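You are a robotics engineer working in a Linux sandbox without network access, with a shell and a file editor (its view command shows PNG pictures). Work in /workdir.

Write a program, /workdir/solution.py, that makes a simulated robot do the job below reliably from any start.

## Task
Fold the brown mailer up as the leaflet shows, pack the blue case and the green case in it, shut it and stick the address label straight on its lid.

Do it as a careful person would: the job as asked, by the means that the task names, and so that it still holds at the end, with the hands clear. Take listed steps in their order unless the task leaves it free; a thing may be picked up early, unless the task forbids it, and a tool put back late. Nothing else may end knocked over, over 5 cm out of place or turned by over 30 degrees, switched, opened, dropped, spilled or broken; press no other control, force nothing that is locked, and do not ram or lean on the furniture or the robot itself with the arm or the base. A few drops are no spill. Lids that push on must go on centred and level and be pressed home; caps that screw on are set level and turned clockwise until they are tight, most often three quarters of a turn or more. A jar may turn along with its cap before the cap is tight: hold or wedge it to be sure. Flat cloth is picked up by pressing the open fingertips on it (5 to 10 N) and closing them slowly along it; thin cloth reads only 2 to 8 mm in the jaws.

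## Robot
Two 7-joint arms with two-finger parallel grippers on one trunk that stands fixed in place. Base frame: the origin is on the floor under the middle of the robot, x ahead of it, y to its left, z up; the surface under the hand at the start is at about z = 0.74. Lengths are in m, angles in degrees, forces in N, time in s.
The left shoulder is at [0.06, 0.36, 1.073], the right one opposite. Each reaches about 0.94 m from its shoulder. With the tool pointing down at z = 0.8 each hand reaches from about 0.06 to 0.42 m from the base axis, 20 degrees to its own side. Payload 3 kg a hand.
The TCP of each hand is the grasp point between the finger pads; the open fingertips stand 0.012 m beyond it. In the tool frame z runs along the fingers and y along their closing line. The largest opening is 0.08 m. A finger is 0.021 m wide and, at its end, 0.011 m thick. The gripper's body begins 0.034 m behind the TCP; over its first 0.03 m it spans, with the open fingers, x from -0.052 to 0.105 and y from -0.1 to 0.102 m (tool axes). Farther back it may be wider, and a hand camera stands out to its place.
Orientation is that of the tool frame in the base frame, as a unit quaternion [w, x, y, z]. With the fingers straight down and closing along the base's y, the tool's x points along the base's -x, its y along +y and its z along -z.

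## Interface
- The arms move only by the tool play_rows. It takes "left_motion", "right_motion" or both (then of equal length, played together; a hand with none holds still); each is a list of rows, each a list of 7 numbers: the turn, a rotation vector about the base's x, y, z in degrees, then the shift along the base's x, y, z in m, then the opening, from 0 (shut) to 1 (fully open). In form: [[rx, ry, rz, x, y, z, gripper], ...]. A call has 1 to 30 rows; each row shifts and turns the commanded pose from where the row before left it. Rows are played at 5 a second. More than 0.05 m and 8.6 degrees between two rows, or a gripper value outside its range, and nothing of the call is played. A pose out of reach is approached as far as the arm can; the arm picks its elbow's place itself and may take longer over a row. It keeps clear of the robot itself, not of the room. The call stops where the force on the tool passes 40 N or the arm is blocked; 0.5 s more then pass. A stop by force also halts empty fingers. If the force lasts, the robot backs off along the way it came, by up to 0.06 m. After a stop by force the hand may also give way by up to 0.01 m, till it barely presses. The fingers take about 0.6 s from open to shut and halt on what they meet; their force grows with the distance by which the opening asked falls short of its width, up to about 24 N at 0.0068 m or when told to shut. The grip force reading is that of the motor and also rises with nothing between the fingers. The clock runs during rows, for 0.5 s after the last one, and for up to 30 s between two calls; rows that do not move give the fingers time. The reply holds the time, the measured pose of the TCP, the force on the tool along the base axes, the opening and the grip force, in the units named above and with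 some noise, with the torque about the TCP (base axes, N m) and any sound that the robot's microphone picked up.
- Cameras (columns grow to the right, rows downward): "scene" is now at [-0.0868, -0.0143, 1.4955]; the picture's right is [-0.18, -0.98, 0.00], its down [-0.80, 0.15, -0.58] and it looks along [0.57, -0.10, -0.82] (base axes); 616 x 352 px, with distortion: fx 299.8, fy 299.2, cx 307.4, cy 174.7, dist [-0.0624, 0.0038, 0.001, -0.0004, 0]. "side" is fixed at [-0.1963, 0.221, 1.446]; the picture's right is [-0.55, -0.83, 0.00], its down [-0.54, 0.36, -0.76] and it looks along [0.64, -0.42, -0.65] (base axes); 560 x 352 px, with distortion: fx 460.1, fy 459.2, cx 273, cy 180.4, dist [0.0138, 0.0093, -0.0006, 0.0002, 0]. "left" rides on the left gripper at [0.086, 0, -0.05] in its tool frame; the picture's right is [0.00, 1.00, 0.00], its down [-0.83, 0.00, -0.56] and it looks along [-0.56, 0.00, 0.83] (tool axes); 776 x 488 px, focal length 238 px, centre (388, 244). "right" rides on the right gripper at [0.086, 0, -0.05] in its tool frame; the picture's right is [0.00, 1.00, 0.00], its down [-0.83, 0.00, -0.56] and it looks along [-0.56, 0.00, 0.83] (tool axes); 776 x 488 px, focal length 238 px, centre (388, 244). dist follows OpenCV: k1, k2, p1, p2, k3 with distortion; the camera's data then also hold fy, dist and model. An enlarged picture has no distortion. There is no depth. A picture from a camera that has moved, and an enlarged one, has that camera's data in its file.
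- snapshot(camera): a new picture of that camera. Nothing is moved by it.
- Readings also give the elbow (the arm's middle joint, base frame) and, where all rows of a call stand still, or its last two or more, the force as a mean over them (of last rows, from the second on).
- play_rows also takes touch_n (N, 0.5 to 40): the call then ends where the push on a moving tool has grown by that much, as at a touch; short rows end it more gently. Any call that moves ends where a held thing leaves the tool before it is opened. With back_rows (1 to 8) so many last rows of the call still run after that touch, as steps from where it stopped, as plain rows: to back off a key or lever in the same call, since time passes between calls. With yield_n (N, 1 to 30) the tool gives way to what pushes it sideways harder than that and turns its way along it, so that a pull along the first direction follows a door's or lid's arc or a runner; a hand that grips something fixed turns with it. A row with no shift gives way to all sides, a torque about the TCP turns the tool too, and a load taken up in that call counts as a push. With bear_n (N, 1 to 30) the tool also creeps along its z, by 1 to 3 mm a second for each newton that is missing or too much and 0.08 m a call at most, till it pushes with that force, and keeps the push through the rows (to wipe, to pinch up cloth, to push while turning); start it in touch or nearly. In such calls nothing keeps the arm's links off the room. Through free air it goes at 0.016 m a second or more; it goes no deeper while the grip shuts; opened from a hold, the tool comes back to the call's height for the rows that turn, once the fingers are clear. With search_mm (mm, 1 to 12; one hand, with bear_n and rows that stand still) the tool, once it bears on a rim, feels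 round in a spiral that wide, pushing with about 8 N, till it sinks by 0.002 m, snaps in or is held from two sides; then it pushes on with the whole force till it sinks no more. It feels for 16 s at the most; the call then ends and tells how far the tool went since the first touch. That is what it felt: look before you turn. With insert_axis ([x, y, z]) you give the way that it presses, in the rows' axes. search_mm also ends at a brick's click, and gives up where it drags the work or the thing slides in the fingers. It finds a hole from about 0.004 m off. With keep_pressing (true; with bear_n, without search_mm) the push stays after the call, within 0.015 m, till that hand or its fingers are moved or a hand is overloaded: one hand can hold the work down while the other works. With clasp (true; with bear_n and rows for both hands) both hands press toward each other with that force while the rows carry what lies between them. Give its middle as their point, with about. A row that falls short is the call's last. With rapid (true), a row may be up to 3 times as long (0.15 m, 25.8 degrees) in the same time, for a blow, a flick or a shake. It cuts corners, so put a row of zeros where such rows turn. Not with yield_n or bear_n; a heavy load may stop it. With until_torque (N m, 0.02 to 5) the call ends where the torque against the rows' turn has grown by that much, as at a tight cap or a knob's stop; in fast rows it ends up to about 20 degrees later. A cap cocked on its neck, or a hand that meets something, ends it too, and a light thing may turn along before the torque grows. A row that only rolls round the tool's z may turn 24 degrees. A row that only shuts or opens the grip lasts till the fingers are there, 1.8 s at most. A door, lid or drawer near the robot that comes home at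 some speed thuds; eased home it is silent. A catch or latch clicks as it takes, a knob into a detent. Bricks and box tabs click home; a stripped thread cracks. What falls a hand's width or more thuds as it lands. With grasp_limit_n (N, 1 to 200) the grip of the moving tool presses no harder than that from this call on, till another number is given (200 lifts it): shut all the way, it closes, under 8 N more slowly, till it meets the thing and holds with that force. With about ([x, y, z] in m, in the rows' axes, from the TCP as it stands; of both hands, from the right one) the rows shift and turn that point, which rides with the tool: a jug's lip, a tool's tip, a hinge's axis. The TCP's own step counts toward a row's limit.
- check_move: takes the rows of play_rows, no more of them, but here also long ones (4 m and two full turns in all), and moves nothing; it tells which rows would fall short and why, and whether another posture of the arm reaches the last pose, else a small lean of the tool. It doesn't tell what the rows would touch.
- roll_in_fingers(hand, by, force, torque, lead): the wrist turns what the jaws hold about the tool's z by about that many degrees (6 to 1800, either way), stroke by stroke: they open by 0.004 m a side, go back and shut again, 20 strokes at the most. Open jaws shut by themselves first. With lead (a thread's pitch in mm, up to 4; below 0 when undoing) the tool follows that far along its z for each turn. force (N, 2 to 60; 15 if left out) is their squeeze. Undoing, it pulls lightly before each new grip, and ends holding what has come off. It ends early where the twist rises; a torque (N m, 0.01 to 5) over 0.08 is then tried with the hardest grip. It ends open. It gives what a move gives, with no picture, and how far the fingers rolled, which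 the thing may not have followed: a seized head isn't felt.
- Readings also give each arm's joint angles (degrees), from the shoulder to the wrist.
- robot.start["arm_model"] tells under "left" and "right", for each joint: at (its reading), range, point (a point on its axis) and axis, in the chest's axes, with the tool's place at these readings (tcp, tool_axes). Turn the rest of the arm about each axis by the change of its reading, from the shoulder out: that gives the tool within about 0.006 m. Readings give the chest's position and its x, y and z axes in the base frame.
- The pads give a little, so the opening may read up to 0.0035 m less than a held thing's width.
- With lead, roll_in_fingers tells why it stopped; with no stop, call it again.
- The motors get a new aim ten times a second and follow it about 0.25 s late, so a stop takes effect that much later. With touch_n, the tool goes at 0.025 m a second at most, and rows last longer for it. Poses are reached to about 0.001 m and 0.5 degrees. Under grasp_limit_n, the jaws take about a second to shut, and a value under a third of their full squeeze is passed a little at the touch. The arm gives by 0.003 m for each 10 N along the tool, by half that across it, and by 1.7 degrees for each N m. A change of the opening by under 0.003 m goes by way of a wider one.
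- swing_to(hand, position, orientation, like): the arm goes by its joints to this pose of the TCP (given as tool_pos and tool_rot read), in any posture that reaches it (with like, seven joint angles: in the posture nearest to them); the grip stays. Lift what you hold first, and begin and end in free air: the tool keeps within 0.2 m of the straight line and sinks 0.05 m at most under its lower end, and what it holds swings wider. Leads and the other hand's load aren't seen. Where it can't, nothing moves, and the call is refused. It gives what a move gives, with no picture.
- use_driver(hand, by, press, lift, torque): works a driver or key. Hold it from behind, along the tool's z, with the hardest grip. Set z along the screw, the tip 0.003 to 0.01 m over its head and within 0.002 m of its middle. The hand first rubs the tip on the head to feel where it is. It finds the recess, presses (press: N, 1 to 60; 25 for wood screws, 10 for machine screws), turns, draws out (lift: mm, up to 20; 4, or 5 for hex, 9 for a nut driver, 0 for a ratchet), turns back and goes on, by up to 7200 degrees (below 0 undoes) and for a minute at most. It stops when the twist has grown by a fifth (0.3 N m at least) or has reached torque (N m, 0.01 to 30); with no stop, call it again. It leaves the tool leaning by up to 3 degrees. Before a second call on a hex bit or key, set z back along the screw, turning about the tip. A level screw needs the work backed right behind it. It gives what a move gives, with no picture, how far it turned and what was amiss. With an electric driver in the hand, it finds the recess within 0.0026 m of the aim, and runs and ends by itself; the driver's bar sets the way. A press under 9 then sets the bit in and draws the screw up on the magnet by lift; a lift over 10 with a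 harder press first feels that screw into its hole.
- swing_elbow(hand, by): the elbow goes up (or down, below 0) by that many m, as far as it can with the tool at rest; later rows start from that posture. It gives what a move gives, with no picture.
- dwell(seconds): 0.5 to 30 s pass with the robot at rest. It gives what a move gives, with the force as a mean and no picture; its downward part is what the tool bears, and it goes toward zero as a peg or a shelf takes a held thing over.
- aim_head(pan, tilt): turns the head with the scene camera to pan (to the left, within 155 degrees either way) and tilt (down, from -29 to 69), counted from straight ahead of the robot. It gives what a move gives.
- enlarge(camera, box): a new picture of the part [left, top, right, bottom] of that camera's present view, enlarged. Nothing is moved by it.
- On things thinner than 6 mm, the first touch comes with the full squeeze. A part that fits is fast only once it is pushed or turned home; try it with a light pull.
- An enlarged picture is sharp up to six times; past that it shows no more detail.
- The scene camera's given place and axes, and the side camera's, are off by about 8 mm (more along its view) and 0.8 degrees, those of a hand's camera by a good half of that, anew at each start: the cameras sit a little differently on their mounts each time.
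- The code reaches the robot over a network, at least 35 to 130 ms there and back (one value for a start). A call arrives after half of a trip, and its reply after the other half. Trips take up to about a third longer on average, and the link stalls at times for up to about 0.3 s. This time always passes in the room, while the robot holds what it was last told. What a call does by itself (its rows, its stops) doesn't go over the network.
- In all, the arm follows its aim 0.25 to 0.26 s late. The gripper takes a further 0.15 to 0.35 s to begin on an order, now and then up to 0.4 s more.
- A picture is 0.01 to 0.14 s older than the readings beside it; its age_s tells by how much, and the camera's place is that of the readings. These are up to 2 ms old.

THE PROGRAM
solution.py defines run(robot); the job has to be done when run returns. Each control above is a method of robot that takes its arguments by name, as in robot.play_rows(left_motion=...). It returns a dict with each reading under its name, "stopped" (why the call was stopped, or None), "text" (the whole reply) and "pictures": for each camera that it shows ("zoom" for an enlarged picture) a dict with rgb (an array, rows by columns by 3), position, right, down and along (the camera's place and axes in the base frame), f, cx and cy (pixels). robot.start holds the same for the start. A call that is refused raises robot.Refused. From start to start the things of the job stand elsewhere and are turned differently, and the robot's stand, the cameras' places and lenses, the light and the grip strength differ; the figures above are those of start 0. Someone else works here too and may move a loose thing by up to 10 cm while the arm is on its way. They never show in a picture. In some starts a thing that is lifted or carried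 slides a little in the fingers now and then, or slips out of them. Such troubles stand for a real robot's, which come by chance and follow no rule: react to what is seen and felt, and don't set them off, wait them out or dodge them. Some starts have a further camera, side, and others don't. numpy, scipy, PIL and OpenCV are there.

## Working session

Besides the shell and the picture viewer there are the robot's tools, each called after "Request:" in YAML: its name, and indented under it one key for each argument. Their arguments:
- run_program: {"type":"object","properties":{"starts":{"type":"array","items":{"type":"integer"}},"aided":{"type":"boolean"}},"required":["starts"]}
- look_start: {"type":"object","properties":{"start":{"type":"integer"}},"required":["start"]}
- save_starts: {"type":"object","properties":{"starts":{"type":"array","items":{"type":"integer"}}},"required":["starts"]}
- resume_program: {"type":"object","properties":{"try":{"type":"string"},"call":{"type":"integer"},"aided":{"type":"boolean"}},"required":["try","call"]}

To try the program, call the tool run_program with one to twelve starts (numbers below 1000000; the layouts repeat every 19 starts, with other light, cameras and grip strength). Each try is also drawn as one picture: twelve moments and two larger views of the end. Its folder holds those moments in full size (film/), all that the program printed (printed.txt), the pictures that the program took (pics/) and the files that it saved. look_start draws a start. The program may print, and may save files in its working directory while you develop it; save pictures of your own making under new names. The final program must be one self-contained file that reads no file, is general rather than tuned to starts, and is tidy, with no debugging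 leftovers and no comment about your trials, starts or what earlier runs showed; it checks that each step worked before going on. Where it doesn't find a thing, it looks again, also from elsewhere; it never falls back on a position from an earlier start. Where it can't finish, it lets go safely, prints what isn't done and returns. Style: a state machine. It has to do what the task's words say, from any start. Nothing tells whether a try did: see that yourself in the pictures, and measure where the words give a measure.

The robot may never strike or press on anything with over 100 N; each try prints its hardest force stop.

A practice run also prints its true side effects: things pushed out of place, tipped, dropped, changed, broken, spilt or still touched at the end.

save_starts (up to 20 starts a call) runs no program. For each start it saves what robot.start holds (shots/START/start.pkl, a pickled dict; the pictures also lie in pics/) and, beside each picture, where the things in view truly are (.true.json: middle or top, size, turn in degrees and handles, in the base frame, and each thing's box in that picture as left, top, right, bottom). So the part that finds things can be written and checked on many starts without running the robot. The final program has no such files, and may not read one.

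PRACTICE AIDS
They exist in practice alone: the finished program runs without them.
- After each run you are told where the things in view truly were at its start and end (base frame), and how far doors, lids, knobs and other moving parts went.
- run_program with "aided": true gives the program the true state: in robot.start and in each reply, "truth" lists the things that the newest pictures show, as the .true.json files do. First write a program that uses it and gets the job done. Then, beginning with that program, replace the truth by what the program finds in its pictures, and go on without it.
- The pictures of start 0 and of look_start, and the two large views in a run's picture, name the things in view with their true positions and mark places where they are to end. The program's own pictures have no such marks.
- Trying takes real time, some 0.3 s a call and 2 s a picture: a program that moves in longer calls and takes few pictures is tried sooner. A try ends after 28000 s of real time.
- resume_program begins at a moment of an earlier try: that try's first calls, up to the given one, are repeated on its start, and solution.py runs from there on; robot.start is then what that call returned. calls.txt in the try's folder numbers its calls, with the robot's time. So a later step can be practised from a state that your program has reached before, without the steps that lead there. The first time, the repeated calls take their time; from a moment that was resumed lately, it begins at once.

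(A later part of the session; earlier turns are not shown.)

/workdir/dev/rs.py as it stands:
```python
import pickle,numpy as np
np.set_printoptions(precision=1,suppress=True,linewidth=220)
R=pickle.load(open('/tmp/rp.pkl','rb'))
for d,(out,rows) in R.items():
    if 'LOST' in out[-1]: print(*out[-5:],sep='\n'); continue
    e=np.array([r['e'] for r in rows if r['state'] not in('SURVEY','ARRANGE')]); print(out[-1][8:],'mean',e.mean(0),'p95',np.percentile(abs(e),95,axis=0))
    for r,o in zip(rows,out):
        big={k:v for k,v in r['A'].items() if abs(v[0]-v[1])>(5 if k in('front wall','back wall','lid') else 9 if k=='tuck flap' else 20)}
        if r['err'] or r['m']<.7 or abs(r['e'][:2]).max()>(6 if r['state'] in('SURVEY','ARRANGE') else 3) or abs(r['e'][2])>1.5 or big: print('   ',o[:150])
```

```bash
cd /workdir/dev; cat sight.py eyes.py
```

```text
# ---------------------------------------------------------------- seeing (mm; heights from the table)

def on_table(p):
    return (np.asarray(p) - UP * TABLE) / MM


def oblong(left, right, front, back):
    return [(left, front), (right, front), (right, back), (left, back)]


def block(xs, ys, zs):
    return np.array(list(product(xs, ys, zs)), float)


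class Model:
    """Convex panels joined by creases. Its state is x, y, yaw and the angle of each crease.

    A panel is given by its name, its parent's name, the way that it points, its crease's distance that way and its outline.
    """

    def __init__(self, panels, low, high, spacing):
        self.names = [name for name, *_ in panels]
        self.parents = [self.names.index(parent or name) for name, parent, *_ in panels]
        self.axes = np.array([np.cross(outward, UP) if parent else UP for _, parent, outward, *_ in panels])
        self.pivots = np.array([outward * distance + UP * HINGE_Z for _, _, outward, distance, _ in panels])
        self.carried = np.eye(len(panels), dtype=bool)
        for panel, parent in enumerate(self.parents):
            self.carried[panel] |= self.carried[parent]
        self.corners = [np.array([(x, y, z) for z in (low, high) for x, y in outline]) for *_, outline in panels]
        edges = []
        for panel, corners in enumerate(self.corners):
            for face in np.split(corners, 2):
                for a, b in zip(face, np.roll(face, 1, axis=0)):
                    count = int(np.ceil(np.linalg.norm(b - a) / 5))
                    edges += [(panel, *a + (b - a) * (step + 0.5) / count, *unit(b - a)) for step in range(count)]
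        self.edges = np.array(edges)
        grid = block(np.arange(-15, 16) * spacing, np.arange(-15, 17) * spacing, [high])
        within = np.array([[cv2.pointPolygonTest(np.float32(outline), at[:2], True) for *_, outline in panels] for at in grid])
        depth = within.max(1) / spacing
        self.faces, self.surround = np.column_stack([within.argmax(1), grid])[depth > 0.1], grid[(depth < -0.6) & (depth > -1.6)]

    def frames(self, state):
        turns, shifts = [], []
        for parent, pivot, step in zip(self.parents, self.pivots, Rotation.from_rotvec(self.axes * state[2:, None], degrees=True).as_matrix()):
            R, t = (turns[parent], shifts[parent]) if turns else (np.eye(3), vec(*state[:2], 0))
            turns.append(R @ step)
            shifts.append(t + R @ (pivot - step @ pivot))
        return np.array(turns), np.array(shifts)

    def solids(self, state):
        return [corners @ R.T + t for corners, R, t in zip(self.corners, *self.frames(state))]

    def surface(self, state):
        turns, shifts = self.frames(state)
        panel = self.faces[:, 0].astype(int)
        return np.einsum("nij,nj->ni", turns[panel], self.faces[:, 1:]) + shifts[panel]

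    def outline(self, state):
        """Points on the panels' edges, the edges' directions, and how the points move with the state."""
        turns, shifts = self.frames(state)
        panel = self.edges[:, 0].astype(int)
        points = np.einsum("nij,nj->ni", turns[panel], self.edges[:, 1:4]) + shifts[panel]
        levers = points[:, None] - (np.einsum("nij,nj->ni", turns, self.pivots) + shifts)
        swings = np.radians(np.cross(np.einsum("nij,nj->ni", turns, self.axes), levers)) * self.carried[panel, :, None]
        return (points, np.einsum("nij,nj->ni", turns[panel], self.edges[:, 4:]),
                np.concatenate([np.broadcast_to(np.eye(3)[:2], (len(points), 2, 3)), swings], axis=1))


def mailer_model():
    corner = [(47.5 + 20 * cos(a), TUCK_Y + TUCK - 20 + 20 * sin(a)) for a in (0, 30, 60, 90)]
    panels = [("base", None, BACK, 0, oblong(-SIDE_X, SIDE_X, -WALL_Y, WALL_Y)),
              ("front wall", "base", FRONT, WALL_Y, oblong(-EAR_X, EAR_X, -WALL_Y - WALL, -WALL_Y)),
              ("back wall", "base", BACK, WALL_Y, oblong(-EAR_X, EAR_X, WALL_Y, WALL_Y + WALL)),
              ("lid", "back wall", BACK, WALL_Y + WALL, oblong(-WING_X, WING_X, WALL_Y + WALL, TUCK_Y)),
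              ("tuck flap", "lid", BACK, TUCK_Y, [(-67.5, TUCK_Y), (67.5, TUCK_Y)] + corner + [(-x, y) for x, y in corner[::-1]])]
    ear = [(EAR_X, 49), (121, 49), (121, 86), (97, 101.5), (EAR_X, 101.5)]
    for hand, side in zip(HANDS, (-1, 1)):
        for name, parent, outline in (("front ear", "front wall", [(x, -y) for x, y in ear]), ("back ear", "back wall", ear),
                                      ("outer wall", "base", oblong(SIDE_X, 141.3, -46.5, 46.5)),
                                      ("wall top", f"{hand} outer wall", oblong(141.3, 148, -42.5, 42.5)),
                                      ("inner wall", f"{hand} wall top", [(148, -42.3), (FLAP_X, -39.5), (FLAP_X, 39.5), (148, 42.3)]),
                                      ("lid wing", "lid", [(WING_X, 106), (88, 111), (103, 121), (114, 132), (121, 143), (121, 167), (WING_X, 184)])):
            panels.append((f"{hand} {name}", parent, OUTWARD * side, outline[0][0], [(x * side, y) for x, y in outline]))
    return Model(panels, 0, CARD, 22)


def slab(length, width, low, high):
    return Model([("slab", None, BACK, 0, oblong(-length / 2, length / 2, -width / 2, width / 2))], low, high, width / 7)


def robot_solids(hands, camera):
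    """Convex solids that cover both arms with some room to spare, but for the camera itself."""
    ball = block(*[(-1, 0, 1)] * 3)
    ball = np.array([1.08 * unit(way) for way in ball if way.any()])
    solids = []
    for hand, arm in hands.arms.items():
        pose, half = hands.measured(hand), hands.width(hand) / 2
        parts = [block((-24, 24), (-106, 106), (-33, -112)), block((-55, 0), (-45, 45), (-44, -86))]
        if hand != camera:
            parts += [block((0, 92), (-14, 14), (-72, -112)), block((76, 116), (-22, 22), (-48, -90))]
        for side in (-1, 1):
            tip, knee, root = (block((-13, 13), side * (half + vec(*ys)), [z]) for ys, z in (((-3, 15), 15), ((-3, 17), -6), ((-3, 30), -23)))
            parts += [np.vstack([tip, knee]), np.vstack([knee, root, root - UP * 14])]
        solids += [on_table(pose.p) + part @ pose.R.T for part in parts]
        centres = on_table(arm.balls(hands.joints(hand))).reshape(-1, 7, 3)
        solids += [np.vstack([rod[0] + ball * (radius + 10), rod[-1] + ball * (radius + 10)]) for rod, radius in zip(centres[:-2], arm.radii[::7] / MM)][:None if hand != camera else -2]
    return solids


class View:
    """One picture. `shade` is above zero where it shows the colour that is looked for, and `evidence` tells how surely."""

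    NEAR = 4.0

    def __init__(self, camera, picture, error, robot):
        self.camera, self.picture = camera, picture
        self.rgb = cv2.GaussianBlur(picture["rgb"].astype(np.float32), (0, 0), 0.8)
        self.f, self.centre = picture["f"], vec(picture["cx"], picture["cy"]) - 0.5
        if "dist" in picture:
            self.rgb = cv2.undistort(self.rgb, np.array([[self.f, 0, self.centre[0]], [0, self.f, self.centre[1]], UP]), vec(*picture["dist"]))
        self.size = np.array(self.rgb.shape[1::-1])
        self.correct(error)
        self.robot_depth = np.full(self.size[::-1], 1e4, np.float32)
        depths = [max(self.NEAR, self.inward(solid)[:, 2].min()) for solid in robot]
        for index in np.argsort(depths)[::-1]:
            self.fill(self.robot_depth, robot[index], depths[index])
        self.shade = self.evidence = None

    def correct(self, error):
        """`error` is the camera's shift (mm) and turn (degrees) on its mount, in its own axes."""
        given = np.array([self.picture[axis] for axis in ("right", "down", "along")]).T
        self.position = on_table(self.picture["position"]) + given @ error[:3]
        self.axes = given @ Rotation.from_rotvec(error[3:], degrees=True).as_matrix()

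    def inward(self, points):
        return (points - self.position) @ self.axes

    def pixels(self, inward):
        depth = inward[..., 2:]
        return np.where(depth > self.NEAR / 2, inward[..., :2] * self.f / np.maximum(depth, 1) + self.centre, -1e4)

    @staticmethod
    def read(image, pixels, outside=0.0):
        flat = np.clip(pixels, -3e4, 3e4).astype(np.float32).reshape(-1, pixels.shape[-2], 2)
        return cv2.remap(image, flat, None, cv2.INTER_LINEAR, borderValue=outside).reshape(pixels.shape[:-1] + image.shape[2:])

    def at(self, image, points, outside=0.0):
        return self.read(image, self.pixels(self.inward(points)), outside)

    def fill(self, image, solid, value):
        inward = self.inward(solid)
        ahead = inward[:, 2] > self.NEAR
        if not ahead.any():
            return
        if not ahead.all():
            a, b = inward[ahead, None], inward[~ahead]
            inward = np.vstack([a[:, 0], (a + (b - a) * (a[..., 2:] - self.NEAR) / (a - b)[..., 2:]).reshape(-1, 3)])
        pixels = inward[:, :2] * self.f / inward[:, 2:] + self.centre
        if (pixels.max(0) > 0).all() and (pixels.min(0) < self.size).all():
            cv2.fillConvexPoly(image, cv2.convexHull((pixels * 8).astype(np.int32)), float(value), shift=3)

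    def silhouette(self, solids):
        mask = np.zeros(self.size[::-1], np.uint8)
        for solid in solids:
            self.fill(mask, solid, 1)
        return mask

    def look_for(self, shade, scale):
        """What the robot may hide is no evidence against a thing."""
        self.shade = shade
        evidence = np.tanh(shade / scale)
        self.evidence = np.where(self.robot_depth < 1e4, np.maximum(evidence, 0), evidence)

    def support(self, solids):
        """By how many pixels the picture speaks for these solids."""
        mask = self.silhouette(solids)
        return cv2.mean(self.evidence, mask)[0] * cv2.countNonZero(mask)

    def misses(self, solids, points, directions, reach):
        """Seeks the thing's rim in the picture, within `reach` mm of each point on the solids' silhouette.

        Returns the points in sight, their way to the rim in mm (NaN without one), its uncertainty, and its direction in the camera's axes.
        """
        inward = self.inward(points)
        pixels, rays = self.pixels(inward), inward / np.maximum(inward[:, 2:], 1)
        ways = np.cross(rays, directions @ self.axes)
        lengths = np.linalg.norm(ways[:, :2], axis=1)
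        normals = ways[:, :2] / (lengths[:, None] + 1e-9)
        mask = self.silhouette(solids).astype(np.float32)
        before, behind = (self.read(mask, pixels + normals * side, 0.5) for side in (1.6, -1.6))
        chosen = np.flatnonzero((abs(before - behind) > 0.8) & (lengths > 0.2) & (inward[:, 2] > 20))
        if not chosen.size:
            return chosen, vec(), vec(), np.zeros((0, 3))
        sign = np.sign(behind - before)[chosen, None]
        normals, ways, depth = normals[chosen] * sign, ways[chosen] * sign, inward[chosen, 2]
        pixel = depth / self.f * lengths[chosen] / np.linalg.norm(ways, axis=1)
        parts = np.linspace(-1, 1, 41)
        span = np.maximum(reach / pixel, 3)[:, None, None]
        line = pixels[chosen, None] + normals[:, None] * span * parts[:, None]
        step = normals[:, None] * np.maximum(span / 20, 1.3)
        crossing = (self.read(self.evidence, line - 1.5 * step) > 0.15) & (self.read(self.evidence, line + 1.5 * step) < 0.01)
        contrast = (self.read(self.shade, line - step) - self.read(self.shade, line + step)) * crossing * np.exp(-parts ** 2)
        best = np.arange(len(chosen)), contrast.argmax(1)
        rim = (line + 1.5 * step)[best]
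        found = (contrast[best] > 0) & (self.read(self.shade, rim) < 0)
        free = self.read(self.robot_depth, np.where(found[:, None], rim, pixels[chosen])) > depth + 5
        misses = np.where(found, parts[best[1]] * span.ravel() * pixel, np.nan)
        return chosen[free], misses[free], np.hypot(0.7, 0.7 * pixel[free]), (ways / np.linalg.norm(ways, axis=1)[:, None])[free]


@dataclass
class Fit:
    state: np.ndarray
    errors: np.ndarray      # of the cameras
    covariance: np.ndarray  # of the state and the errors
    matched: float          # the share of the rim in sight that is where the state puts it


class Cameras:
    """Fits models to pictures, and learns from the fits how each camera sits on its mount."""

    NAMES = ("left", "right", "scene")
    SPREAD = vec(*[4, 4, 9, 0.35, 0.35, 0.35] * 2, 7, 7, 20, 0.7, 0.7, 0.7)
    SHARE = 0.08  # neighbouring points of a rim are not independent

    def __init__(self):
        self.errors, self.covariance = np.zeros(18), np.diag(self.SPREAD ** 2)

    def columns(self, camera):
        return 6 * self.NAMES.index(camera) + np.arange(6)

    def fit(self, views, model, state, spread, reaches=(24, 16, 12, 8, 5, 3.5, 3)):
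        """Refines a state, which is expected to be right within `spread`."""
        size = len(state)
        prior = guess = np.r_[state, self.errors]
        known = block_diag(np.diag(1 / spread ** 2), np.linalg.inv(self.covariance))
        for reach in reaches:
            solids, (points, directions, motion) = model.solids(guess[:size]), model.outline(guess[:size])
            rows = []
            for view in views:
                columns = size + self.columns(view.camera)
                view.correct(guess[columns])
                found, misses, noise, ways = view.misses(solids, points, directions, reach)
                slopes = np.zeros((len(found), len(guess)))
                slopes[:, :size] = np.einsum("nki,ni->nk", motion[found], ways @ view.axes.T)
                slopes[:, columns] = -np.hstack([ways, np.radians(np.cross(view.inward(points[found]), ways))])
                rows.append((slopes, misses, noise))
            slopes, misses, noise = map(np.concatenate, zip(*rows))
            matched = np.sum(abs(misses) < 1 + 1.5 * noise) / (len(misses) + 10)
            slopes, misses, noise = (values[np.isfinite(misses)] for values in (slopes, misses, noise))
            step = np.zeros(len(guess))
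            for width in (reach / 2, reach / 4, reach / 6):
                weights = self.SHARE / (noise ** 2 + (reach / 8) ** 2) / (1 + (misses - slopes @ step) ** 2 / (width ** 2 + noise ** 2))
                information = known + slopes.T * weights @ slopes
                step = np.linalg.solve(information, slopes.T @ (weights * misses) + known @ (prior - guess))
            guess = guess + step
        self.correct(views)
        return Fit(guess[:size], guess[size:], np.linalg.inv(information), matched)

    def correct(self, views):
        for view in views:
            view.correct(self.errors[self.columns(view.camera)])

    def learn(self, fit):
        self.errors, self.covariance = fit.errors, fit.covariance[-18:, -18:] + np.diag((self.SPREAD / 60) ** 2)


def search(views, xs, ys, yaws, inside, outside=None):
    """The x, y and yaw at which the points `inside` best show the colour looked for and the points `outside` don't, and how well."""
    places = block(xs, ys, [0]).astype(np.float32)[:, None]

    def score(points, yaw):
        turned = (points @ turn(UP, yaw).T).astype(np.float32)
        return sum(view.at(view.evidence, places + turned).mean(1) for view in views) / len(views)

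    scores = np.array([score(inside, yaw) - (0 if outside is None else score(outside, yaw)) for yaw in yaws])
    yaw, place = np.unravel_index(scores.argmax(), scores.shape)
    return vec(*places[place, 0, :2], yaws[yaw]), scores.max()

CHAINS = [("front wall",), ("back wall", "lid", "tuck flap")] + [
    tuple(f"{hand} {part}" for part in parts) for hand in HANDS
    for parts in (("front ear",), ("back ear",), ("outer wall", "wall top", "inner wall"), ("lid wing",))]


def around(value, reach, step):
    return value + np.arange(-reach, reach + step / 2, step)


def site_of(state):
    return Site(vec(*state[:2] * MM, TABLE), wrap(state[2]))


class Eyes:
    """Finds the things in the pictures and keeps track of the mailer's place and folds."""

    MAT = vec(408, 800)
    MAILER = mailer_model()
    CASE = slab(*CASE_SIZE[:2], 0, CASE_SIZE[2])
    FED_LABEL, STUCK_LABEL = (slab(50, 3 * LABEL_THIRD, z, z) for z in (FEEDER_Z, RIM_Z))

    def __init__(self, robot, hands):
        self.robot, self.hands = robot, hands
        self.cameras = Cameras()
        self.scene = None
        self.balance = {camera: np.ones(3, np.float32) for camera in Cameras.NAMES}
        self.mat = self.site = self.label = None
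        self.cases = {}
        self.angles = dict.fromkeys(self.MAILER.names[1:], 0.0)
        self.bent = set()
        self.ranges = {}

    # ---- pictures

    def picture(self, camera, about, radius):
        """A hand camera's picture, or the scene camera's enlarged about a point."""
        if camera != "scene" or about is None:
            return self.robot.snapshot(camera=camera)["pictures"][camera]
        inward = self.scene.inward(about)
        half = self.scene.size / self.scene.size[0] * self.scene.f * radius / inward[2]
        middle = np.clip(self.scene.pixels(inward), 20, self.scene.size - 20)
        box = np.r_[np.maximum(middle - half, 0), np.minimum(middle + half, self.scene.size)]
        return self.robot.enlarge(camera="scene", box=box.astype(int).tolist())["pictures"]["zoom"]

    def views(self, cameras, about=None, radius=320):
        views = [View(camera, self.picture(camera, about, radius), self.cameras.errors[self.cameras.columns(camera)], robot_solids(self.hands, camera))
                 for camera in cameras]
        for view in views:
            view.rgb *= self.balance[view.camera]
        return views

    @staticmethod
    def look_for(views, colour):
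        for view in views:
            red, green, blue = cv2.split(view.rgb + 4)
            if colour == "brown":
                view.look_for(red - 1.43 * blue, 0.09 * blue + 2)
                continue
            shade = np.minimum(blue - 1.5 * red, 3 * (blue - green)) if colour == "blue" else np.minimum(green - 1.57 * red, 3 * (green - blue))
            outlines, _ = cv2.findContours((shade > 0).astype(np.uint8), cv2.RETR_EXTERNAL, cv2.CHAIN_APPROX_SIMPLE)
            printed = cv2.erode(cv2.drawContours(np.zeros(shade.shape, np.uint8), outlines, -1, 1, cv2.FILLED), None) > 0
            view.look_for(np.where(printed, np.maximum(shade, 8), shade), 0.09 * red + 2)

    # ---- the work place

    def find_mat(self, view):
        """The grey mat's front right corner, by the step to the bench's warmer colour."""
        xs, ys = np.arange(80, 1100, 4.0), np.arange(-750, 520, 4.0)
        table = block(xs, ys, [0]).reshape(len(xs), len(ys), 3)
        rgb = cv2.GaussianBlur(view.at(view.rgb, table), (0, 0), 0.6) + 4
        warmth = np.log(rgb[..., 0] / rgb[..., 2])
        deep, long = (self.MAT / 4).astype(int)
        rows, columns, step = len(xs) - deep, len(ys) - long, np.float32([[1, 0, 0, 0, -1]])
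        front, back, right, left = (cv2.boxFilter(np.exp(-((cv2.filter2D(warmth, -1, kernel) - 0.17) / 0.1) ** 2), -1, size, anchor=(0, 0))
                                    for kernel, size in ((step.T, (long, 1)), (-step.T, (long, 1)), (step, (1, deep)), (-step, (1, deep))))
        score = front[:rows, :columns] + back[deep:, :columns] + right[:rows, :columns] + left[:rows, long:]
        if score.max() < 1:
            raise Trouble("the mat is not in sight")
        row, column = np.unravel_index(score.argmax(), score.shape)
        self.mat = vec(xs[row], ys[column])

    def over_mat(self, step, margin):
        return [np.arange(start + margin, start + size - margin, step) for start, size in zip(self.mat, self.MAT)]

    def take_balance(self, views):
        """Scales each camera's colours so that the mat is grey."""
        mat = block(*self.over_mat(10, 20), [0])
        for view in views:
            rgb = view.at(view.rgb, mat)[view.at(view.robot_depth, mat) > 9e3] + 1
            if len(rgb) < 100:
                raise Trouble(f"the {view.camera} camera does not see the mat")
            ratios = rgb[:, 1:2] / rgb
            warmth = np.log(ratios[:, 2] / ratios[:, 0])
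            gains = np.median(ratios[warmth < np.percentile(warmth, 25) + 0.1], axis=0)
            view.rgb *= gains
            self.balance[view.camera] *= gains

    def survey(self):
        """Finds the mat, the flat blank, the cases and the label."""
        views = self.views(Cameras.NAMES)
        self.scene = views[-1]
        self.find_mat(self.scene)
        self.take_balance(views)
        self.look_for(views, "brown")
        self.site = site_of(search(views, *self.over_mat(16, 30), np.arange(0, 360, 8), self.MAILER.faces[:, 1:], self.MAILER.surround)[0])
        self.fit_mailer(views)
        self.find_mat(self.scene)
        for colour in CASES:
            self.fit_case(views, colour)
        self.fit_fed_label(views)

    # ---- the mailer

    def state(self, site, angles):
        return vec(*site.origin[:2] / MM, site.yaw, *angles.values())

    def foresee(self, goals):
        """Tells that these creases were bent toward these angles. Until `settle`, each look weighs how far they went."""
        for name, goal in goals.items():
            passed = (*self.ranges.get(name, ()), self.angles[name], goal)
            self.ranges[name], self.angles[name] = (min(passed), max(passed)), goal
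        self.bent.update(goals)

    def settle(self):
        self.ranges = {}

    def likeliest_folds(self, views, site):
        """Tries the foreseen creases at all angles on their way, those of the same flap together."""
        def candidates(name):
            low, high = self.ranges[name]
            return [self.angles[name], *(angle for angle in np.linspace(low, high, 1 + int(np.ceil((high - low) / 15))) if abs(angle - self.angles[name]) > 7)]

        def support(trial):
            solids = self.MAILER.solids(self.state(site, {**angles, **trial}))
            changes = [abs(angle - self.angles[name]) for name, angle in trial.items()]
            return sum(view.support(solids) for view in views) - 2 * sum(changes) - 120 * any(changes)

        angles = dict(self.angles)
        for chain in CHAINS:
            names = [name for name in chain if name in self.ranges]
            if names:
                angles.update(max((dict(zip(names, choice)) for choice in product(*map(candidates, names))), key=support))
        return angles

    def fit_from(self, views, site):
        spread = vec(20, 20, 8, *[8 if name in self.ranges else 3 if name in self.bent else 0.4 for name in self.angles])
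        for _ in range(3):
            state = self.state(site, self.likeliest_folds(views, site))
            fit = self.cameras.fit(views, self.MAILER, state, spread)
            site = site_of(fit.state)
            if not self.ranges or abs(fit.state - state)[:3].max() < 1.5:
                break
        return fit

    def fit_mailer(self, views):
        """Follows the mailer from where it was last; if that doesn't fit the pictures, seeks it farther off."""
        fit = self.fit_from(views, self.site)
        if fit.matched < 0.7:
            x, y, yaw = self.state(self.site, {})
            surface = self.MAILER.surface(self.state(site_of(np.zeros(3)), self.angles))
            place, _ = search(views, around(x, 140, 10), around(y, 140, 10), around(yaw, 48, 6), surface)
            fit = max(fit, self.fit_from(views, site_of(place)), key=lambda fit: fit.matched)
        self.fit = fit
        if fit.matched < 0.45:
            raise Trouble("the mailer is not seen as it should be")
        if fit.matched > 0.88:
            self.cameras.learn(fit)
            self.cameras.correct(views)
        self.site = site_of(fit.state)
        self.angles = {name: angle if name in self.bent else 0.0 for name, angle in zip(self.angles, fit.state[3:])}

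    def check_mailer(self):
        views = self.views(Cameras.NAMES, on_table(self.site.point((0, 30, 50))))
        self.look_for(views, "brown")
        self.fit_mailer(views)
        return views

    def slopes(self):
        return self.angles["back wall"], self.angles["back wall"] + self.angles["lid"]

    # ---- cases and label

    def fit_case(self, views, colour):
        self.look_for(views, colour)
        place, score = search(views, *self.over_mat(10, -100), np.arange(0, 180, 15), self.CASE.faces[::2, 1:], 1.15 * self.CASE.surround - UP * 10)
        self.fit = fit = self.cameras.fit(views, self.CASE, place, vec(20, 20, 15), (16, 10, 6, 4, 3))
        self.score = score * len(views)
        if score * len(views) < 0.7:
            raise Trouble(f"the {colour} case is not in sight")
        self.cases[colour] = site_of(fit.state)

    def find_case(self, colour):
        self.fit_case(self.views(("left", "scene"), on_table(self.cases[colour].origin)), colour)
        return self.cases[colour]

    def fit_label(self, views, model, xs, ys, yaws, around_it):
        """Finds the label as a patch that is brighter than the points around it, then its rim by a level just under its own brightness."""
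        papers = []
        for view in views:
            line = 3 * view.f / np.linalg.norm(view.position - vec(xs.mean(), ys.mean(), FEEDER_Z))
            papers.append(cv2.morphologyEx(view.rgb[..., 2] + 4, cv2.MORPH_CLOSE, np.ones([2 * int(line) + 1] * 2)))
            view.evidence = np.where(view.robot_depth < 1e4, 0, np.log(papers[-1] / np.median(papers[-1])))
        place, score = search(views, xs, ys, yaws, model.faces[:, 1:], around_it)
        for view, paper in zip(views, papers):
            level = np.percentile(view.at(paper, model.surface(place), 255), 70)
            view.look_for(paper - 0.86 * level, 0.05 * level)
        self.fit = fit = self.cameras.fit(views, model, place, vec(12, 12, 10), (10, 7, 5, 3, 3))
        self.score = score * len(views)
        if fit.matched < 0.3:
            raise Trouble("the label is not in sight")
        return site_of(fit.state)

    def fit_fed_label(self, views):
        feeder = np.vstack([block((-40, -20, 0, 20, 40), (50, 65, 80), [FEEDER_Z]), self.FED_LABEL.surround])
        self.label = self.fit_label(views, self.FED_LABEL, self.over_mat(6, -60)[0], self.mat[1] + np.arange(0, 330, 6), np.arange(-160, -15, 10), feeder)

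    def find_label(self):
        self.fit_fed_label(self.views(("right", "scene"), on_table(self.label.point((0, 0, FEEDER_Z))), 200))
        return self.label

    def find_stuck_label(self):
        views = self.check_mailer()
        x, y, yaw = self.state(Site(self.site.point((LABEL_X, 0, 0)), self.site.yaw), {})
        return self.fit_label(views, self.STUCK_LABEL, around(x, 12, 3), around(y, 40, 4), around(yaw, 20, 5), block((-36, 36), (-25, 0, 25), [RIM_Z]))
```

```bash
cd /workdir/dev; while pgrep -f "rp.py all" >/dev/null; do sleep 5; done; python rs.py 2>&1 | cut -c1-220 | tail -70
```

```text
064_start11 cams [ -1.5  -1.1 -10.4  -0.1   0.3   0.3  -4.4  -4.2  18.9   0.5   0.6  -0.3  -4.9  10.1   7.6  -0.8   0.2  -0.5]  0.8s/look mean [-0.3  0.2  0. ] p95 [1.3 1.  0.4]
     50 RIGHT_WALL roll_side    m0.85 e[-2.  -0.4  0.1] rwt=49(20) riw=61(96) rlw=6(35) lbe=-10(-18) row=45(50) 
     51 RIGHT_WALL g            m0.88 e[-0.7 -0.  -0.6] rwt=16(22) riw=88(95) rbe=94(88) rlw=8(72) lbe=-10(-27) 
     52 RIGHT_WALL roll_side    m0.90 e[-1.2  0.7  0.5] rwt=15(22) bw=92(87) riw=89(96) rbe=94(88) rlw=8(70) lbe=-11(-23) 
     53 RIGHT_WALL roll_side    m0.90 e[-0.7  0.1 -0. ] bw=93(87) riw=87(97) rbe=94(88) rlw=7(69) lbe=-11(-20) 
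064_start13 cams [ 1.4  4.4  0.5  0.1 -0.7  0.3  0.6 -0.3  0.9  0.1  0.2 -0.1 -7.9  5.8  9.5  0.   0.1 -0.4]  0.5s/look mean [-0.1  0.4  0.1] p95 [0.9 1.3 0.6]
     54 SQUARE     exp          m0.63 e[ 0.6 -0.3  0.7] rwt=95(90) rbe=96(90) fw=85(91) 
     94 TUCK       exp          m0.93 e[-0.4 -0.   0.8] lid=-6(-12) tuck=46(53) lbe=94(89) 
065_start11 cams [ -0.9  -1.3 -10.2  -0.2   0.2   0.3  -4.3  -3.8  19.4   0.7   0.6  -0.3  -5.5  10.5   6.8  -0.8   0.2  -0.5]  0.3s/look mean [-0.2 -0.1 -0. ] p95 [1.1 0.9 0.2]
065_start5 cams [ 3.9  1.1 13.   0.1  0.1 -0.1  0.4  0.3 -4.9  0.2 -0.1 -0.3 -0.7 -1.8  0.2  0.6 -0.2  0.3]  1.1s/look mean [-0.4  1.4  0.7] p95 [ 1.5 11.   4.4]
     54 RIGHT_WALL g            m0.46 e[-0.8 10.7  4.4] rwt=13(3) lwt=0(4) low=0(6) rbe=94(88) riw=32(76) 
     56 RIGHT_WALL g            m0.50 e[-0.1  9.4  4.2] rwt=15(3) low=0(5) rbe=93(86) riw=20(78) row=74(65) 
     58 RIGHT_WALL g            m0.54 e[-1.1 10.8  4.5] rwt=15(2) low=0(5) rbe=92(87) riw=20(78) row=74(65) 
     60 RIGHT_WALL g            m0.51 e[-1.1 11.3  4. ] rwt=13(1) lwt=0(4) low=0(6) rbe=91(87) riw=32(79) 
     61 RIGHT_WALL roll_side    m0.96 e[-0.1  0.3 -0.1] rwt=49(0) riw=34(78) row=42(47) 
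     62 RIGHT_WALL g            m0.50 e[ 0.  11.7  4.4] rwt=17(1) lwt=0(4) low=0(6) rbe=91(87) riw=23(80) row=71(65) 
     63 RIGHT_WALL roll_side    m0.97 e[-0.4  0.9 -0.1] rwt=48(0) rbe=91(87) riw=34(78) row=42(47) 
     64 RIGHT_WALL g            m0.48 e[-0.4 11.   4.5] rwt=31(1) lwt=0(4) low=0(6) riw=23(79) row=73(67) 
065_start6 cams [ 3.3  1.7 -0.3  0.3 -0.7  0.7  2.8 -3.4  0.5  0.4 -0.1  0.2 -2.3  7.  -1.3  0.6  0.1 -0.1]  0.3s/look mean [ 0.4  0.2 -0.1] p95 [1.4 1.2 0.5]
     86 SHUT       tip_lid      m0.92 e[-0.2 -2.4 -0.1] lfe=94(89) lid=71(79) tuck=90(97) lbe=95(89) 
     91 SHUT       hold         m0.91 e[ 1.2 -0.1 -0.5] lfe=94(89) lid=93(81) lbe=95(89) 
     92 SHUT       tip_lid      m0.95 e[ 0.6 -0.7  0.4] lfe=94(89) lid=92(82) lbe=95(89) 
065_start9 cams [ 3.9  4.5 -5.9  0.1  0.1 -0.1 -1.4  0.9 -0.2 -0.3  0.3 -0.1 -1.2  6.4 26.6  0.7 -0.1 -0.5]  0.3s/look mean [-0.5 -0.1  0. ] p95 [1.3 0.8 0.4]
     89 TUCK       exp          m0.96 e[-0.6 -0.3 -0. ] lfe=93(89) lid=-6(-12) tuck=47(52) lbe=95(89) 
```

```bash
cd /workdir/dev; cat dbg.py consts.py mk.sh sum.sh sec.sh; cat kin.py
```

```text
import sys,pickle,builtins
np.set_printoptions(precision=1,suppress=True,linewidth=220)
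class D: log=None; state=''; looks=[]; n=0; pics=[]; told={}
def log(*a):
    D.log=D.log or open('log.txt','w'); builtins.print(*a,file=D.log,flush=True)
def short(n): return {'lid':'lid','tuck flap':'tuck'}.get(n,''.join(w[0] for w in n.split()))
def angs(A): return ' '.join('%s=%.0f'%(short(k),v) for k,v in A.items() if abs(v)>2)
PARTS=['front wall','back wall','lid','tuck flap']+[h+' '+p for h in HANDS for p in('front ear','back ear','outer wall','wall top','inner wall','lid wing')]
class Spy:
    def __init__(s,r): s.r=r; s.start=r.start; s.Refused=r.Refused; s.last=r.start
    def __getattr__(s,n):
        def f(**k):
            D.n+=1; fr=sys._getframe(1); names=[]
            while fr and fr.f_code.co_name!='run':
                if fr.f_code.co_name not in('move','move_both','play','swing_to','<lambda>','<listcomp>'): names.append('%s:%d'%(fr.f_code.co_name,fr.f_lineno))
                fr=fr.f_back
            try: r=getattr(s.r,n)(**k)
            except s.r.Refused as e: log(D.n,n,names[:2],'REFUSED',str(e)[:300]); raise
            if n in('snapshot','enlarge'): return r
            s.last=r; S=getattr(getattr(D,'E',None),'site',None) or Site(vec(0,0,.74),0); t='%d t%.0f %s'%(D.n,r['clock'],'<'.join(names[:2]))
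            for h in HANDS:
                if h+'_motion' in k or k.get('hand')==h or r['stopped']:
                    t+=' %s p%s F%s w%.1f'%(h[0].upper(),S.local(np.array(r[h+'_tool_pos'])).round().astype(int),S.components(np.array(r[h+'_force'])).round().astype(int),r[h+'_gripper_width']*1000)
                    if n=='swing_to' or r['stopped'] or r[h+'_joint angles'][3]>163: t+=' q%s'%np.round(r[h+'_joint angles']).astype(int)
            extra=[l[:260] for l in r['text'].split('\n') if l and not l.startswith(('clock','left_','right_','chest','head','truth'))]
            extra=[l for l in extra if r['stopped'] or any(w in l for w in('heard','reach','short','meet','itself'))]
            log(t,*extra); return r
        return f
class TruthEyes:
    def __init__(s,robot,hands):
        s.robot,s.hands=robot,hands; s.site=None; s.A={p:0. for p in PARTS}; s.fresh=set(); s.cases={}; s.where={}; s.scene=robot.start['pictures'].get('scene'); D.E=s
        s.angles=type('A',(),{'__getitem__':lambda _,k:s.angle(k)})()
    def shot(s,cam,P=None,size=.25):
        if P is None: r=s.robot.snapshot(camera=cam)
        else:
            s.scene=c=s.scene or s.robot.snapshot(camera='scene')['pictures']['scene']
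            d=P-c['position']; z=d@c['along']; u=c['f']*(d@c['right'])/z+c['cx']; v=c['f']*(d@c['down'])/z+c['cy']; Hh,W=c['rgb'].shape[:2]; w=c['f']*size/z; h=w*Hh/W
            r=s.robot.enlarge(camera=cam,box=[int(max(0,u-w)),int(max(0,v-h)),int(min(W,u+w)),int(min(Hh,v+h))])
        D.pics.append((D.n,next(iter(r['pictures'])))); return r.get('truth') or []
    def record(s,kind,T):
        D.looks.append(dict(kind=kind,state=D.state,by=sys._getframe(3).f_code.co_name,pics=D.pics,truth=T,reply={k:v for k,v in s.hands.reply.items() if k not in('pictures','truth','text')},site=s.site and (s.site.origin,s.site.yaw),angles=dict(s.A),fresh=set(s.fresh))); D.pics=[]
    def take(s,T):
        N={t['name'][13:]:t for t in T if t['name'].startswith('brown mailer')}
        for k,t in N.items():
            if 'now' in t: s.A[k]=t['now']; s.fresh.add(k); s.where[k]=vec(*t['centre'])
        return N
    def angle(s,k):
        if k not in s.fresh and k in s.where:
            keep=D.pics; P=s.where[k]
            if k in('front wall','back wall'): a=s.A[k]; e=1 if k[0]=='b' else -1; P=s.site.point((0,e*(45.6+30*cos(a)),30*sin(a)))
            s.take(s.shot('scene',P,.03))
            for h in HANDS:
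                T=s.hands.measured(h); d=T.R.T@(P-T.p)-[.086,0,-.05]; z=d@[-.56,0,.83]; u=388+238*d[1]/z; v=244+238*(d@[-.83,0,-.56])/z; w=238*.03/z
                if k not in s.fresh and z>0 and 10<u<766 and 10<v<478: s.take(s.robot.enlarge(camera=h,box=[int(max(0,u-w)),int(max(0,v-w)),int(min(776,u+w)),int(min(488,v+w))]).get('truth') or [])
            D.pics=keep[:0]
            if k not in s.fresh: log('STALE',k)
        return s.A[k]
    def check_mailer(s):
        s.fresh=set(); T=s.shot('left')+s.shot('right')+(s.shot('scene',s.site.point((0,30,50)),.32) if s.site else s.shot('scene')); N=s.take(T)
        if '' not in N: T+=s.shot('scene',s.site.point((0,0,0)),.04); N=s.take(T)
        if '' in N:
            t=N['']; c=vec(*t['centre']); yaw=t['yaw']; ys=[yaw]
            for k,a in(('left inner wall',180),('right inner wall',0),('tuck flap',90)):
                if k in N and abs(s.A[k.replace('inner','outer').replace('tuck flap','back wall')])<3:
                    d=vec(*N[k]['pivot'])-c; ys+=[yaw+wrap(np.degrees(np.arctan2(d[1],d[0]))-a-yaw)]*2
            s.site=Site(vec(c[0],c[1],TABLE),np.mean(ys)); s.tilt=t['tilt']
        else: log('NO BASE')
        s.record('mailer',T); log('   look %.0f %.0f yaw %.1f tilt %.0f'%(*s.site.origin[:2]*1000,s.site.yaw,s.tilt),angs(s.A),'stale:',' '.join(short(k) for k in PARTS if k not in s.fresh))
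    def slopes(s): return s.angle('back wall'),s.angle('back wall')+s.angle('lid')
    def things(s,T,name): return [Site(vec(*t['centre'][:2],TABLE),t['yaw']) for t in {tuple(t['centre']):t for t in T if t['name']==name}.values()]
    def survey(s):
        s.check_mailer(); T=D.looks[-1]['truth']+s.robot.start['truth']; c=s.things(T,'case')
        if len(c)<2 or not s.things(T,'address label'): T+=s.shot('scene')+s.shot('scene',vec(s.site.origin[0],.15,TABLE),.3); c=s.things(T,'case')
        s.cases=dict(zip(CASES,c)); s.label=(s.things(T,'address label') or s.things(s.shot('scene',vec(s.site.origin[0]+.05,-.43,.8),.25),'address label') or [Site(vec(*LAYOUTS[D.layout][2:],TABLE),-90)])[0]
        k=min(LAYOUTS,key=lambda k:np.linalg.norm(s.label.origin[:2]-k[2:])); return k[0],k[1],s.label
    def find_case(s,colour):
        T=s.shot('left')+s.shot('scene',vec(.6,.1,TABLE),.4); c=s.things(T,'case'); other=s.cases[CASES[colour==CASES[0]]]
        c=[x for x in c if np.linalg.norm(x.origin-other.origin)>.02]; s.record('case',T)
        if c: s.cases[colour]=c[0]
        log('   case',colour,s.cases[colour].origin*1000,s.cases[colour].yaw,len(c)); return s.cases[colour]
    def check_packed(s,colour):
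        s.check_mailer(); T=[t for t in D.looks[-1]['truth'] if t['name']=='case']
        print('  cases',{(*s.site.local(vec(*t['centre'])).round().tolist(),round(wrap(t['yaw']-s.site.yaw,180)),t['tilt']) for t in T}); s.cases[colour]=min(s.things(T,'case'),key=lambda x:np.linalg.norm(x.origin-s.site.origin))
    def find_label(s):
        T=s.shot('right')+s.shot('scene',s.label.point((0,0,75)),.15); s.label=(s.things(T,'address label') or [s.label])[0]; s.record('label',T); return s.label
    def find_stuck_label(s):
        s.check_mailer(); T=D.looks[-1]['truth']; t=[t for t in T if t['name']=='address label']
        if not t: raise Trouble('no label')
        print('  label',s.site.local(vec(*t[0]['centre'])),wrap(t[0]['yaw']-s.site.yaw),t[0]['tilt']); return s.things(t,'address label')[0]
def run(robot):
    if 'arm_model' not in robot.start: robot.start['arm_model']=MODEL
    global Eyes
    if TRUTH: Eyes=TruthEyes
    job=Job(Spy(robot)); D.E=job.eyes; D.model=robot.start['arm_model']
    def told(state,f):
        def g():
            D.state=state.name; log('=====',state.name,'call',D.n)
            try: return f()
            finally:
                A=getattr(job.eyes,'A',None) or job.eyes.angles; S=job.eyes.site
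                print('%s t%.0f #%d'%(state.name,job.hands.reply['clock'],D.n),'@%.0f %.0f %.0f'%(*S.origin[:2]*1000,S.yaw) if S else '',angs({k:v for k,v in A.items() if abs(v-D.told.get(k,0))>3}))
                D.told.update({k:v for k,v in A.items() if abs(v-D.told.get(k,0))>3})
                pickle.dump(dict(looks=D.looks,model=D.model),open('looks.pkl','wb'))
        return g
    job.steps={k:told(k,f) for k,f in job.steps.items()}
    first=tweak(job)
    if first is not False: job.run(*[first] if first else [])
def tweak(job): pass
def begin(job,layout,**holding):
    D.layout=layout; job.bench=Bench(*job.eyes.survey()); job.hands.arms['right'].wall=job.bench.wall
    for h,part in holding.items(): getattr(job,h).holding=part
def peek(w,tag,keys,cam=None,P=None):
    E=w.eyes; T=E.shot(cam or w.hand,P,.05); D.pics=[]; N=E.take(T); S=w.site; H=w.hands; b=N.get('')
    log('  PEEK %s #%d'%(tag,D.n),S.local(H.measured(w.hand).p),'F',S.components(H.force(w.hand)),'w%.1f'%w.width,' '.join('%s=%s'%(short(k),N[k]['now']) for k in N if short(k) in keys.split()),'box %s %d t%d'%(S.local(vec(*b['centre']))[:2].round().astype(int),wrap(b['yaw']-S.yaw),b['tilt']) if b else '')
TRUTH=True
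LAYOUTS=[(0.272, -0.554, 0.456, -0.49), (0.432, -0.514, 0.675, -0.398), (0.356, -0.51, 0.571, -0.422), (0.348, -0.518, 0.498, -0.437), (0.22, -0.518, 0.513, -0.339), (0.308, -0.566, 0.416, -0.479), (0.516, -0.514, 0.797, -0.39), (0.376, -0.57, 0.434, -0.477), (0.412, -0.586, 0.65, -0.473), (0.264, -0.606, 0.549, -0.439), (0.42, -0.514, 0.64, -0.358), (0.452, -0.51, 0.561, -0.444), (0.412, -0.498, 0.625, -0.434), (0.48, -0.566, 0.661, -0.47), (0.264, -0.574, 0.551, -0.466), (0.336, -0.602, 0.603, -0.527), (0.428, -0.522, 0.496, -0.402), (0.44, -0.522, 0.515, -0.418), (0.404, -0.534, 0.629, -0.439)]
MODEL={'left': {'at': [20.43, -3.72, 5.09, 125.94, 0.39, 57.77, 25.32], 'range': [[-164.0, 164.0], [-99.0, 99.0], [-164.0, 164.0], [6.0, 174.0], [-164.0, 164.0], [-33.0, 179.0], [-209.0, 119.0]], 'point': [[0.06, 0.36, 0.0], [0.06, 0.36, 0.0], [0.0408, 0.3672, 0.3153], [0.1151, 0.3317, 0.3207], [0.4483, 0.1735, 0.1856], [0.4483, 0.1735, 0.1856], [0.5278, 0.1359, 0.0786]], 'axis': [[0.0, 0.0, -1.0], [0.3491, 0.9371, 0.0], [0.0608, -0.0227, -0.9979], [0.4307, 0.9025, 0.0058], [-0.7647, 0.3615, 0.5334], [0.4274, 0.9041, 0.0], [0.0, 0.0, 1.0]], 'slides': [False, False, False, False, False, False, False], 'tcp': [0.5278, 0.1359, -0.0214], 'tool_axes': [[-1.0, -0.0003, 0.0], [-0.0003, 1.0, 0.0], [0.0, 0.0, -1.0]]}, 'right': {'at': [3.0, -0.87, 0.99, 130.07, 0.02, 50.8, 3.96], 'range': [[-164.0, 164.0], [-99.0, 99.0], [-164.0, 164.0], [6.0, 174.0], [-164.0, 164.0], [-33.0, 179.0], [-209.0, 119.0]], 'point': [[0.06, -0.36, 0.0], [0.06, -0.36, 0.0], [0.0552, -0.3603, 0.316], [0.1375, -0.3545, 0.3172], [0.4864, -0.3302, 0.1385], [0.4864, -0.3302, 0.1385], [0.5742, -0.3241, 0.0315]], 'axis': [[0.0, 0.0, 1.0], [-0.0524, 0.9986, 0.0], [-0.0152, -0.0008, 0.9999], [-0.0696, 0.9976, -0.0003],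 [0.7731, 0.0538, -0.632], [-0.0694, 0.9976, 0.0], [0.0001, 0.0, -1.0]], 'slides': [False, False, False, False, False, False, False], 'tcp': [0.5742, -0.3241, -0.0685], 'tool_axes': [[-1.0, -0.0003, -0.0001], [-0.0003, 1.0, 0.0], [0.0001, 0.0, -1.0]]}}
#!/bin/bash
cd /workdir/dev; cat core.py kin.py shape.py fold.py $(ls eyes.py 2>/dev/null) job.py dbg.py consts.py "$@" > ../solution.py
python -c "compile(open('/workdir/solution.py').read(),'s','exec')"
#!/bin/bash
r=$1; shift; for k in "$@"; do echo "== $k"; grep -E "PRINT|PEEK|walls" /workdir/runs/${r}_start$k/log.txt | grep -v -E "^PRINT (SURVEY|Not done|CLEAR)" | sed 's/^PRINT //; s/; the commanded pose.*//; s/(the readings are from after the stop)//; s/^Trouble [^:]*:/  !/; s/hand was stopped: stopped in//; s/the force on the tool passed its limit at//' | cut -c1-${W:-150}; done
#!/bin/bash
# sec.sh run start STATE nth : one section of a log
awk -v s="===== $3 " -v n="${4:-1}" 'index($0,"=====")==1{on=0; if(index($0,s)==1){c++; if(c==n||n==0) on=1}} on' /workdir/runs/$1_start$2/log.txt | grep -v -E "STALE|^PRINT [A-Z_]+ t" | sed 's/<[a-z_]*:[0-9]*//; s/ stale:.*//; s/; the commanded pose.*//; s/(the readings are from after the stop)//' | cut -c1-${5:-200}


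class Arm:
    """Kinematics of one arm, used to choose postures with the elbow up, off the joints' limits and off the wall."""

    EASY = np.radians([0, 0, 15, 110, 0, 70, -45])
    WEIGHTS = vec(0.15, 0.1, 0.3, 0, 0.2, 0.1, 0.1)
    MARGINS = np.radians([25, 25, 25, 15, 25, 25, 25])
    WALL_MARGIN = 0.06

    def __init__(self, hand, model, reply):
        self.wall = -np.inf
        chest, axes = np.array(reply["chest position"]), np.array(reply["chest axes"]).T
        self.at = np.radians(model["at"])
        self.low, self.high = np.radians(model["range"]).T
        self.points = chest + np.array(model["point"]) @ axes.T
        self.axes = np.array([unit(axes @ axis) for axis in model["axis"]])
        self.tcp = chest + axes @ model["tcp"]
        self.tool = Rotation.from_matrix(axes @ np.array(model["tool_axes"]).T).as_matrix()
        self.cover(1 if hand == "right" else -1)

    def cover(self, side):
        """Covers the arm with balls; each is moved by the joints before its link."""
        points, axes = self.points, self.axes
        wrist = points[5] - axes[5] * ((points[5] - points[4]) @ axes[5])
        forearm = axes[4] * np.sign(axes[4] @ (wrist - points[3]))
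        bulge = axes[5] * side

        def tool(*at):
            return self.tcp + self.tool @ at

        rods = [(2, points[1], points[2], 0.06), (3, points[3] - 0.06 * axes[3], points[3] + 0.06 * axes[3], 0.06),
                (4, wrist - 0.33 * forearm, wrist - 0.2 * forearm, 0.06), (5, wrist - 0.2 * forearm + 0.07 * bulge, wrist + 0.085 * bulge, 0.045),
                (5, wrist + 0.06 * bulge, wrist, 0.052), (6, wrist, tool(0, 0, -0.21), 0.052), (7, tool(0, 0, -0.25), tool(0, 0, -0.13), 0.045),
                (7, tool(0, -0.078, -0.07), tool(0, 0.078, -0.07), 0.035), (7, tool(-0.038, 0, -0.065), tool(0.095, 0, -0.067), 0.02)]
        self.links = np.repeat([link for link, *_ in rods], 7)
        self.centres = np.vstack([np.linspace(a, b, 7) for _, a, b, _ in rods])
        self.radii = np.repeat([radius for *_, radius in rods], 7)

    def chain(self, q):
        """The tool's pose, the balls' centres, and the joints' points and axes at these angles."""
        turns, shifts = [np.eye(3)], [np.zeros(3)]
        for point, step in zip(self.points, Rotation.from_rotvec(self.axes * (q - self.at)[:, None]).as_matrix()):
            shifts.append(shifts[-1] + turns[-1] @ (point - step @ point))
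            turns.append(turns[-1] @ step)
        turns, shifts = np.array(turns), np.array(shifts)
        return (Pose(turns[7] @ self.tcp + shifts[7], turns[7] @ self.tool, 0),
                np.einsum("nij,nj->ni", turns[self.links], self.centres) + shifts[self.links],
                np.einsum("nij,nj->ni", turns[:7], self.points) + shifts[:7], np.einsum("nij,nj->ni", turns[:7], self.axes))

    def balls(self, q):
        return self.chain(q)[1]

    def discomfort(self, q, balls):
        """How far a posture is from the easy one, and how near to the joints' limits and to the wall."""
        return (self.WEIGHTS * (q - self.EASY), 3 * np.maximum(0, self.MARGINS - np.minimum(q - self.low, self.high - q)),
                15 * np.maximum(0, self.wall + self.WALL_MARGIN + self.radii - balls[:, 1]) * (self.links < 7))

    def strain(self, q):
        return np.sum(np.concatenate(self.discomfort(q, self.balls(q))) ** 2)

    def solve(self, pose, seed):
        """A comfortable posture near `seed` that reaches the pose, or None."""
        moved = np.arange(7) < self.links[:, None]

        def residuals(q):
            tool, balls, _, _ = self.chain(q)
            return np.concatenate([(tool.p - pose.p) * 300, np.radians(turn_between(pose.R, tool.R)) * 60, [q[2] - seed[2]], *self.discomfort(q, balls)])

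        def slopes(q):
            tool, balls, points, axes = self.chain(q)
            _, crowded, walled = self.discomfort(q, balls)
            sideways = np.cross(axes, balls[:, None] - points)[..., 1] * moved * (walled > 0)[:, None]
            return np.vstack([np.cross(axes, tool.p - points).T * 300, axes.T * 60, np.eye(7)[2], np.diag(self.WEIGHTS),
                              3 * np.diag((crowded > 0) * np.sign(2 * q - self.low - self.high)), -15 * sideways])

        fit = least_squares(residuals, np.clip(seed, self.low + 0.07, self.high - 0.07), slopes,
                            bounds=(self.low + 0.06, self.high - 0.06), max_nfev=40, ftol=1e-3)
        return fit.x if np.linalg.norm(fit.fun[:6]) < 0.5 else None

    def follow(self, q, path):
        """The postures on the way from pose to pose with the least motion, or None if the arm can't follow."""
        way = [q]
        for pose in path:
            for _ in range(60):
                tool, _, points, axes = self.chain(way[-1])
                error = np.r_[pose.p - tool.p, np.radians(turn_between(tool.R, pose.R)) / 4]
                size = np.linalg.norm(error)
                if size < 2 * MM:
                    break
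                slopes = np.vstack([np.cross(axes, tool.p - points).T, axes.T / 4])
                way.append(np.clip(way[-1] + np.linalg.pinv(slopes) @ error * min(1, 0.025 / size), self.low + 0.05, self.high - 0.05))
            else:
                return None
        return way

    def postures(self, path):
        """The postures in which to begin a path, each after the worst strain on the way, the best first."""
        found = []
        for key in {1, len(path) // 2, len(path) - 1} if len(path) > 1 else {0}:
            for elbow, twist, roll in ((0, 0, -140), (-10, 0, -45), (30, 0, -45), (0, 0, 60), (10, 110, -45), (10, -70, -140)):
                q = self.solve(path[key], np.radians([20, 20, elbow, 110, twist, 55, roll]))
                before = q is not None and self.follow(q, path[:key][::-1])
                after = before and self.follow(q, path[key + 1:])
                if after:
                    found.append((max(self.strain(passed) for passed in before + after), before[-1]))
        return sorted(found, key=lambda posture: posture[0])

    def effort(self, path):
        return min((strain for strain, _ in self.postures(path)), default=np.inf)

    def wall_gap(self, q):
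        return ((self.balls(q)[:, 1] - self.radii).min() - self.wall) / MM

    def gap(self, q, other, other_q):
        """The least distance to the other arm, in mm."""
        return (np.linalg.norm(self.balls(q)[:, None] - other.balls(other_q), axis=2) - self.radii[:, None] - other.radii).min() / MM
```

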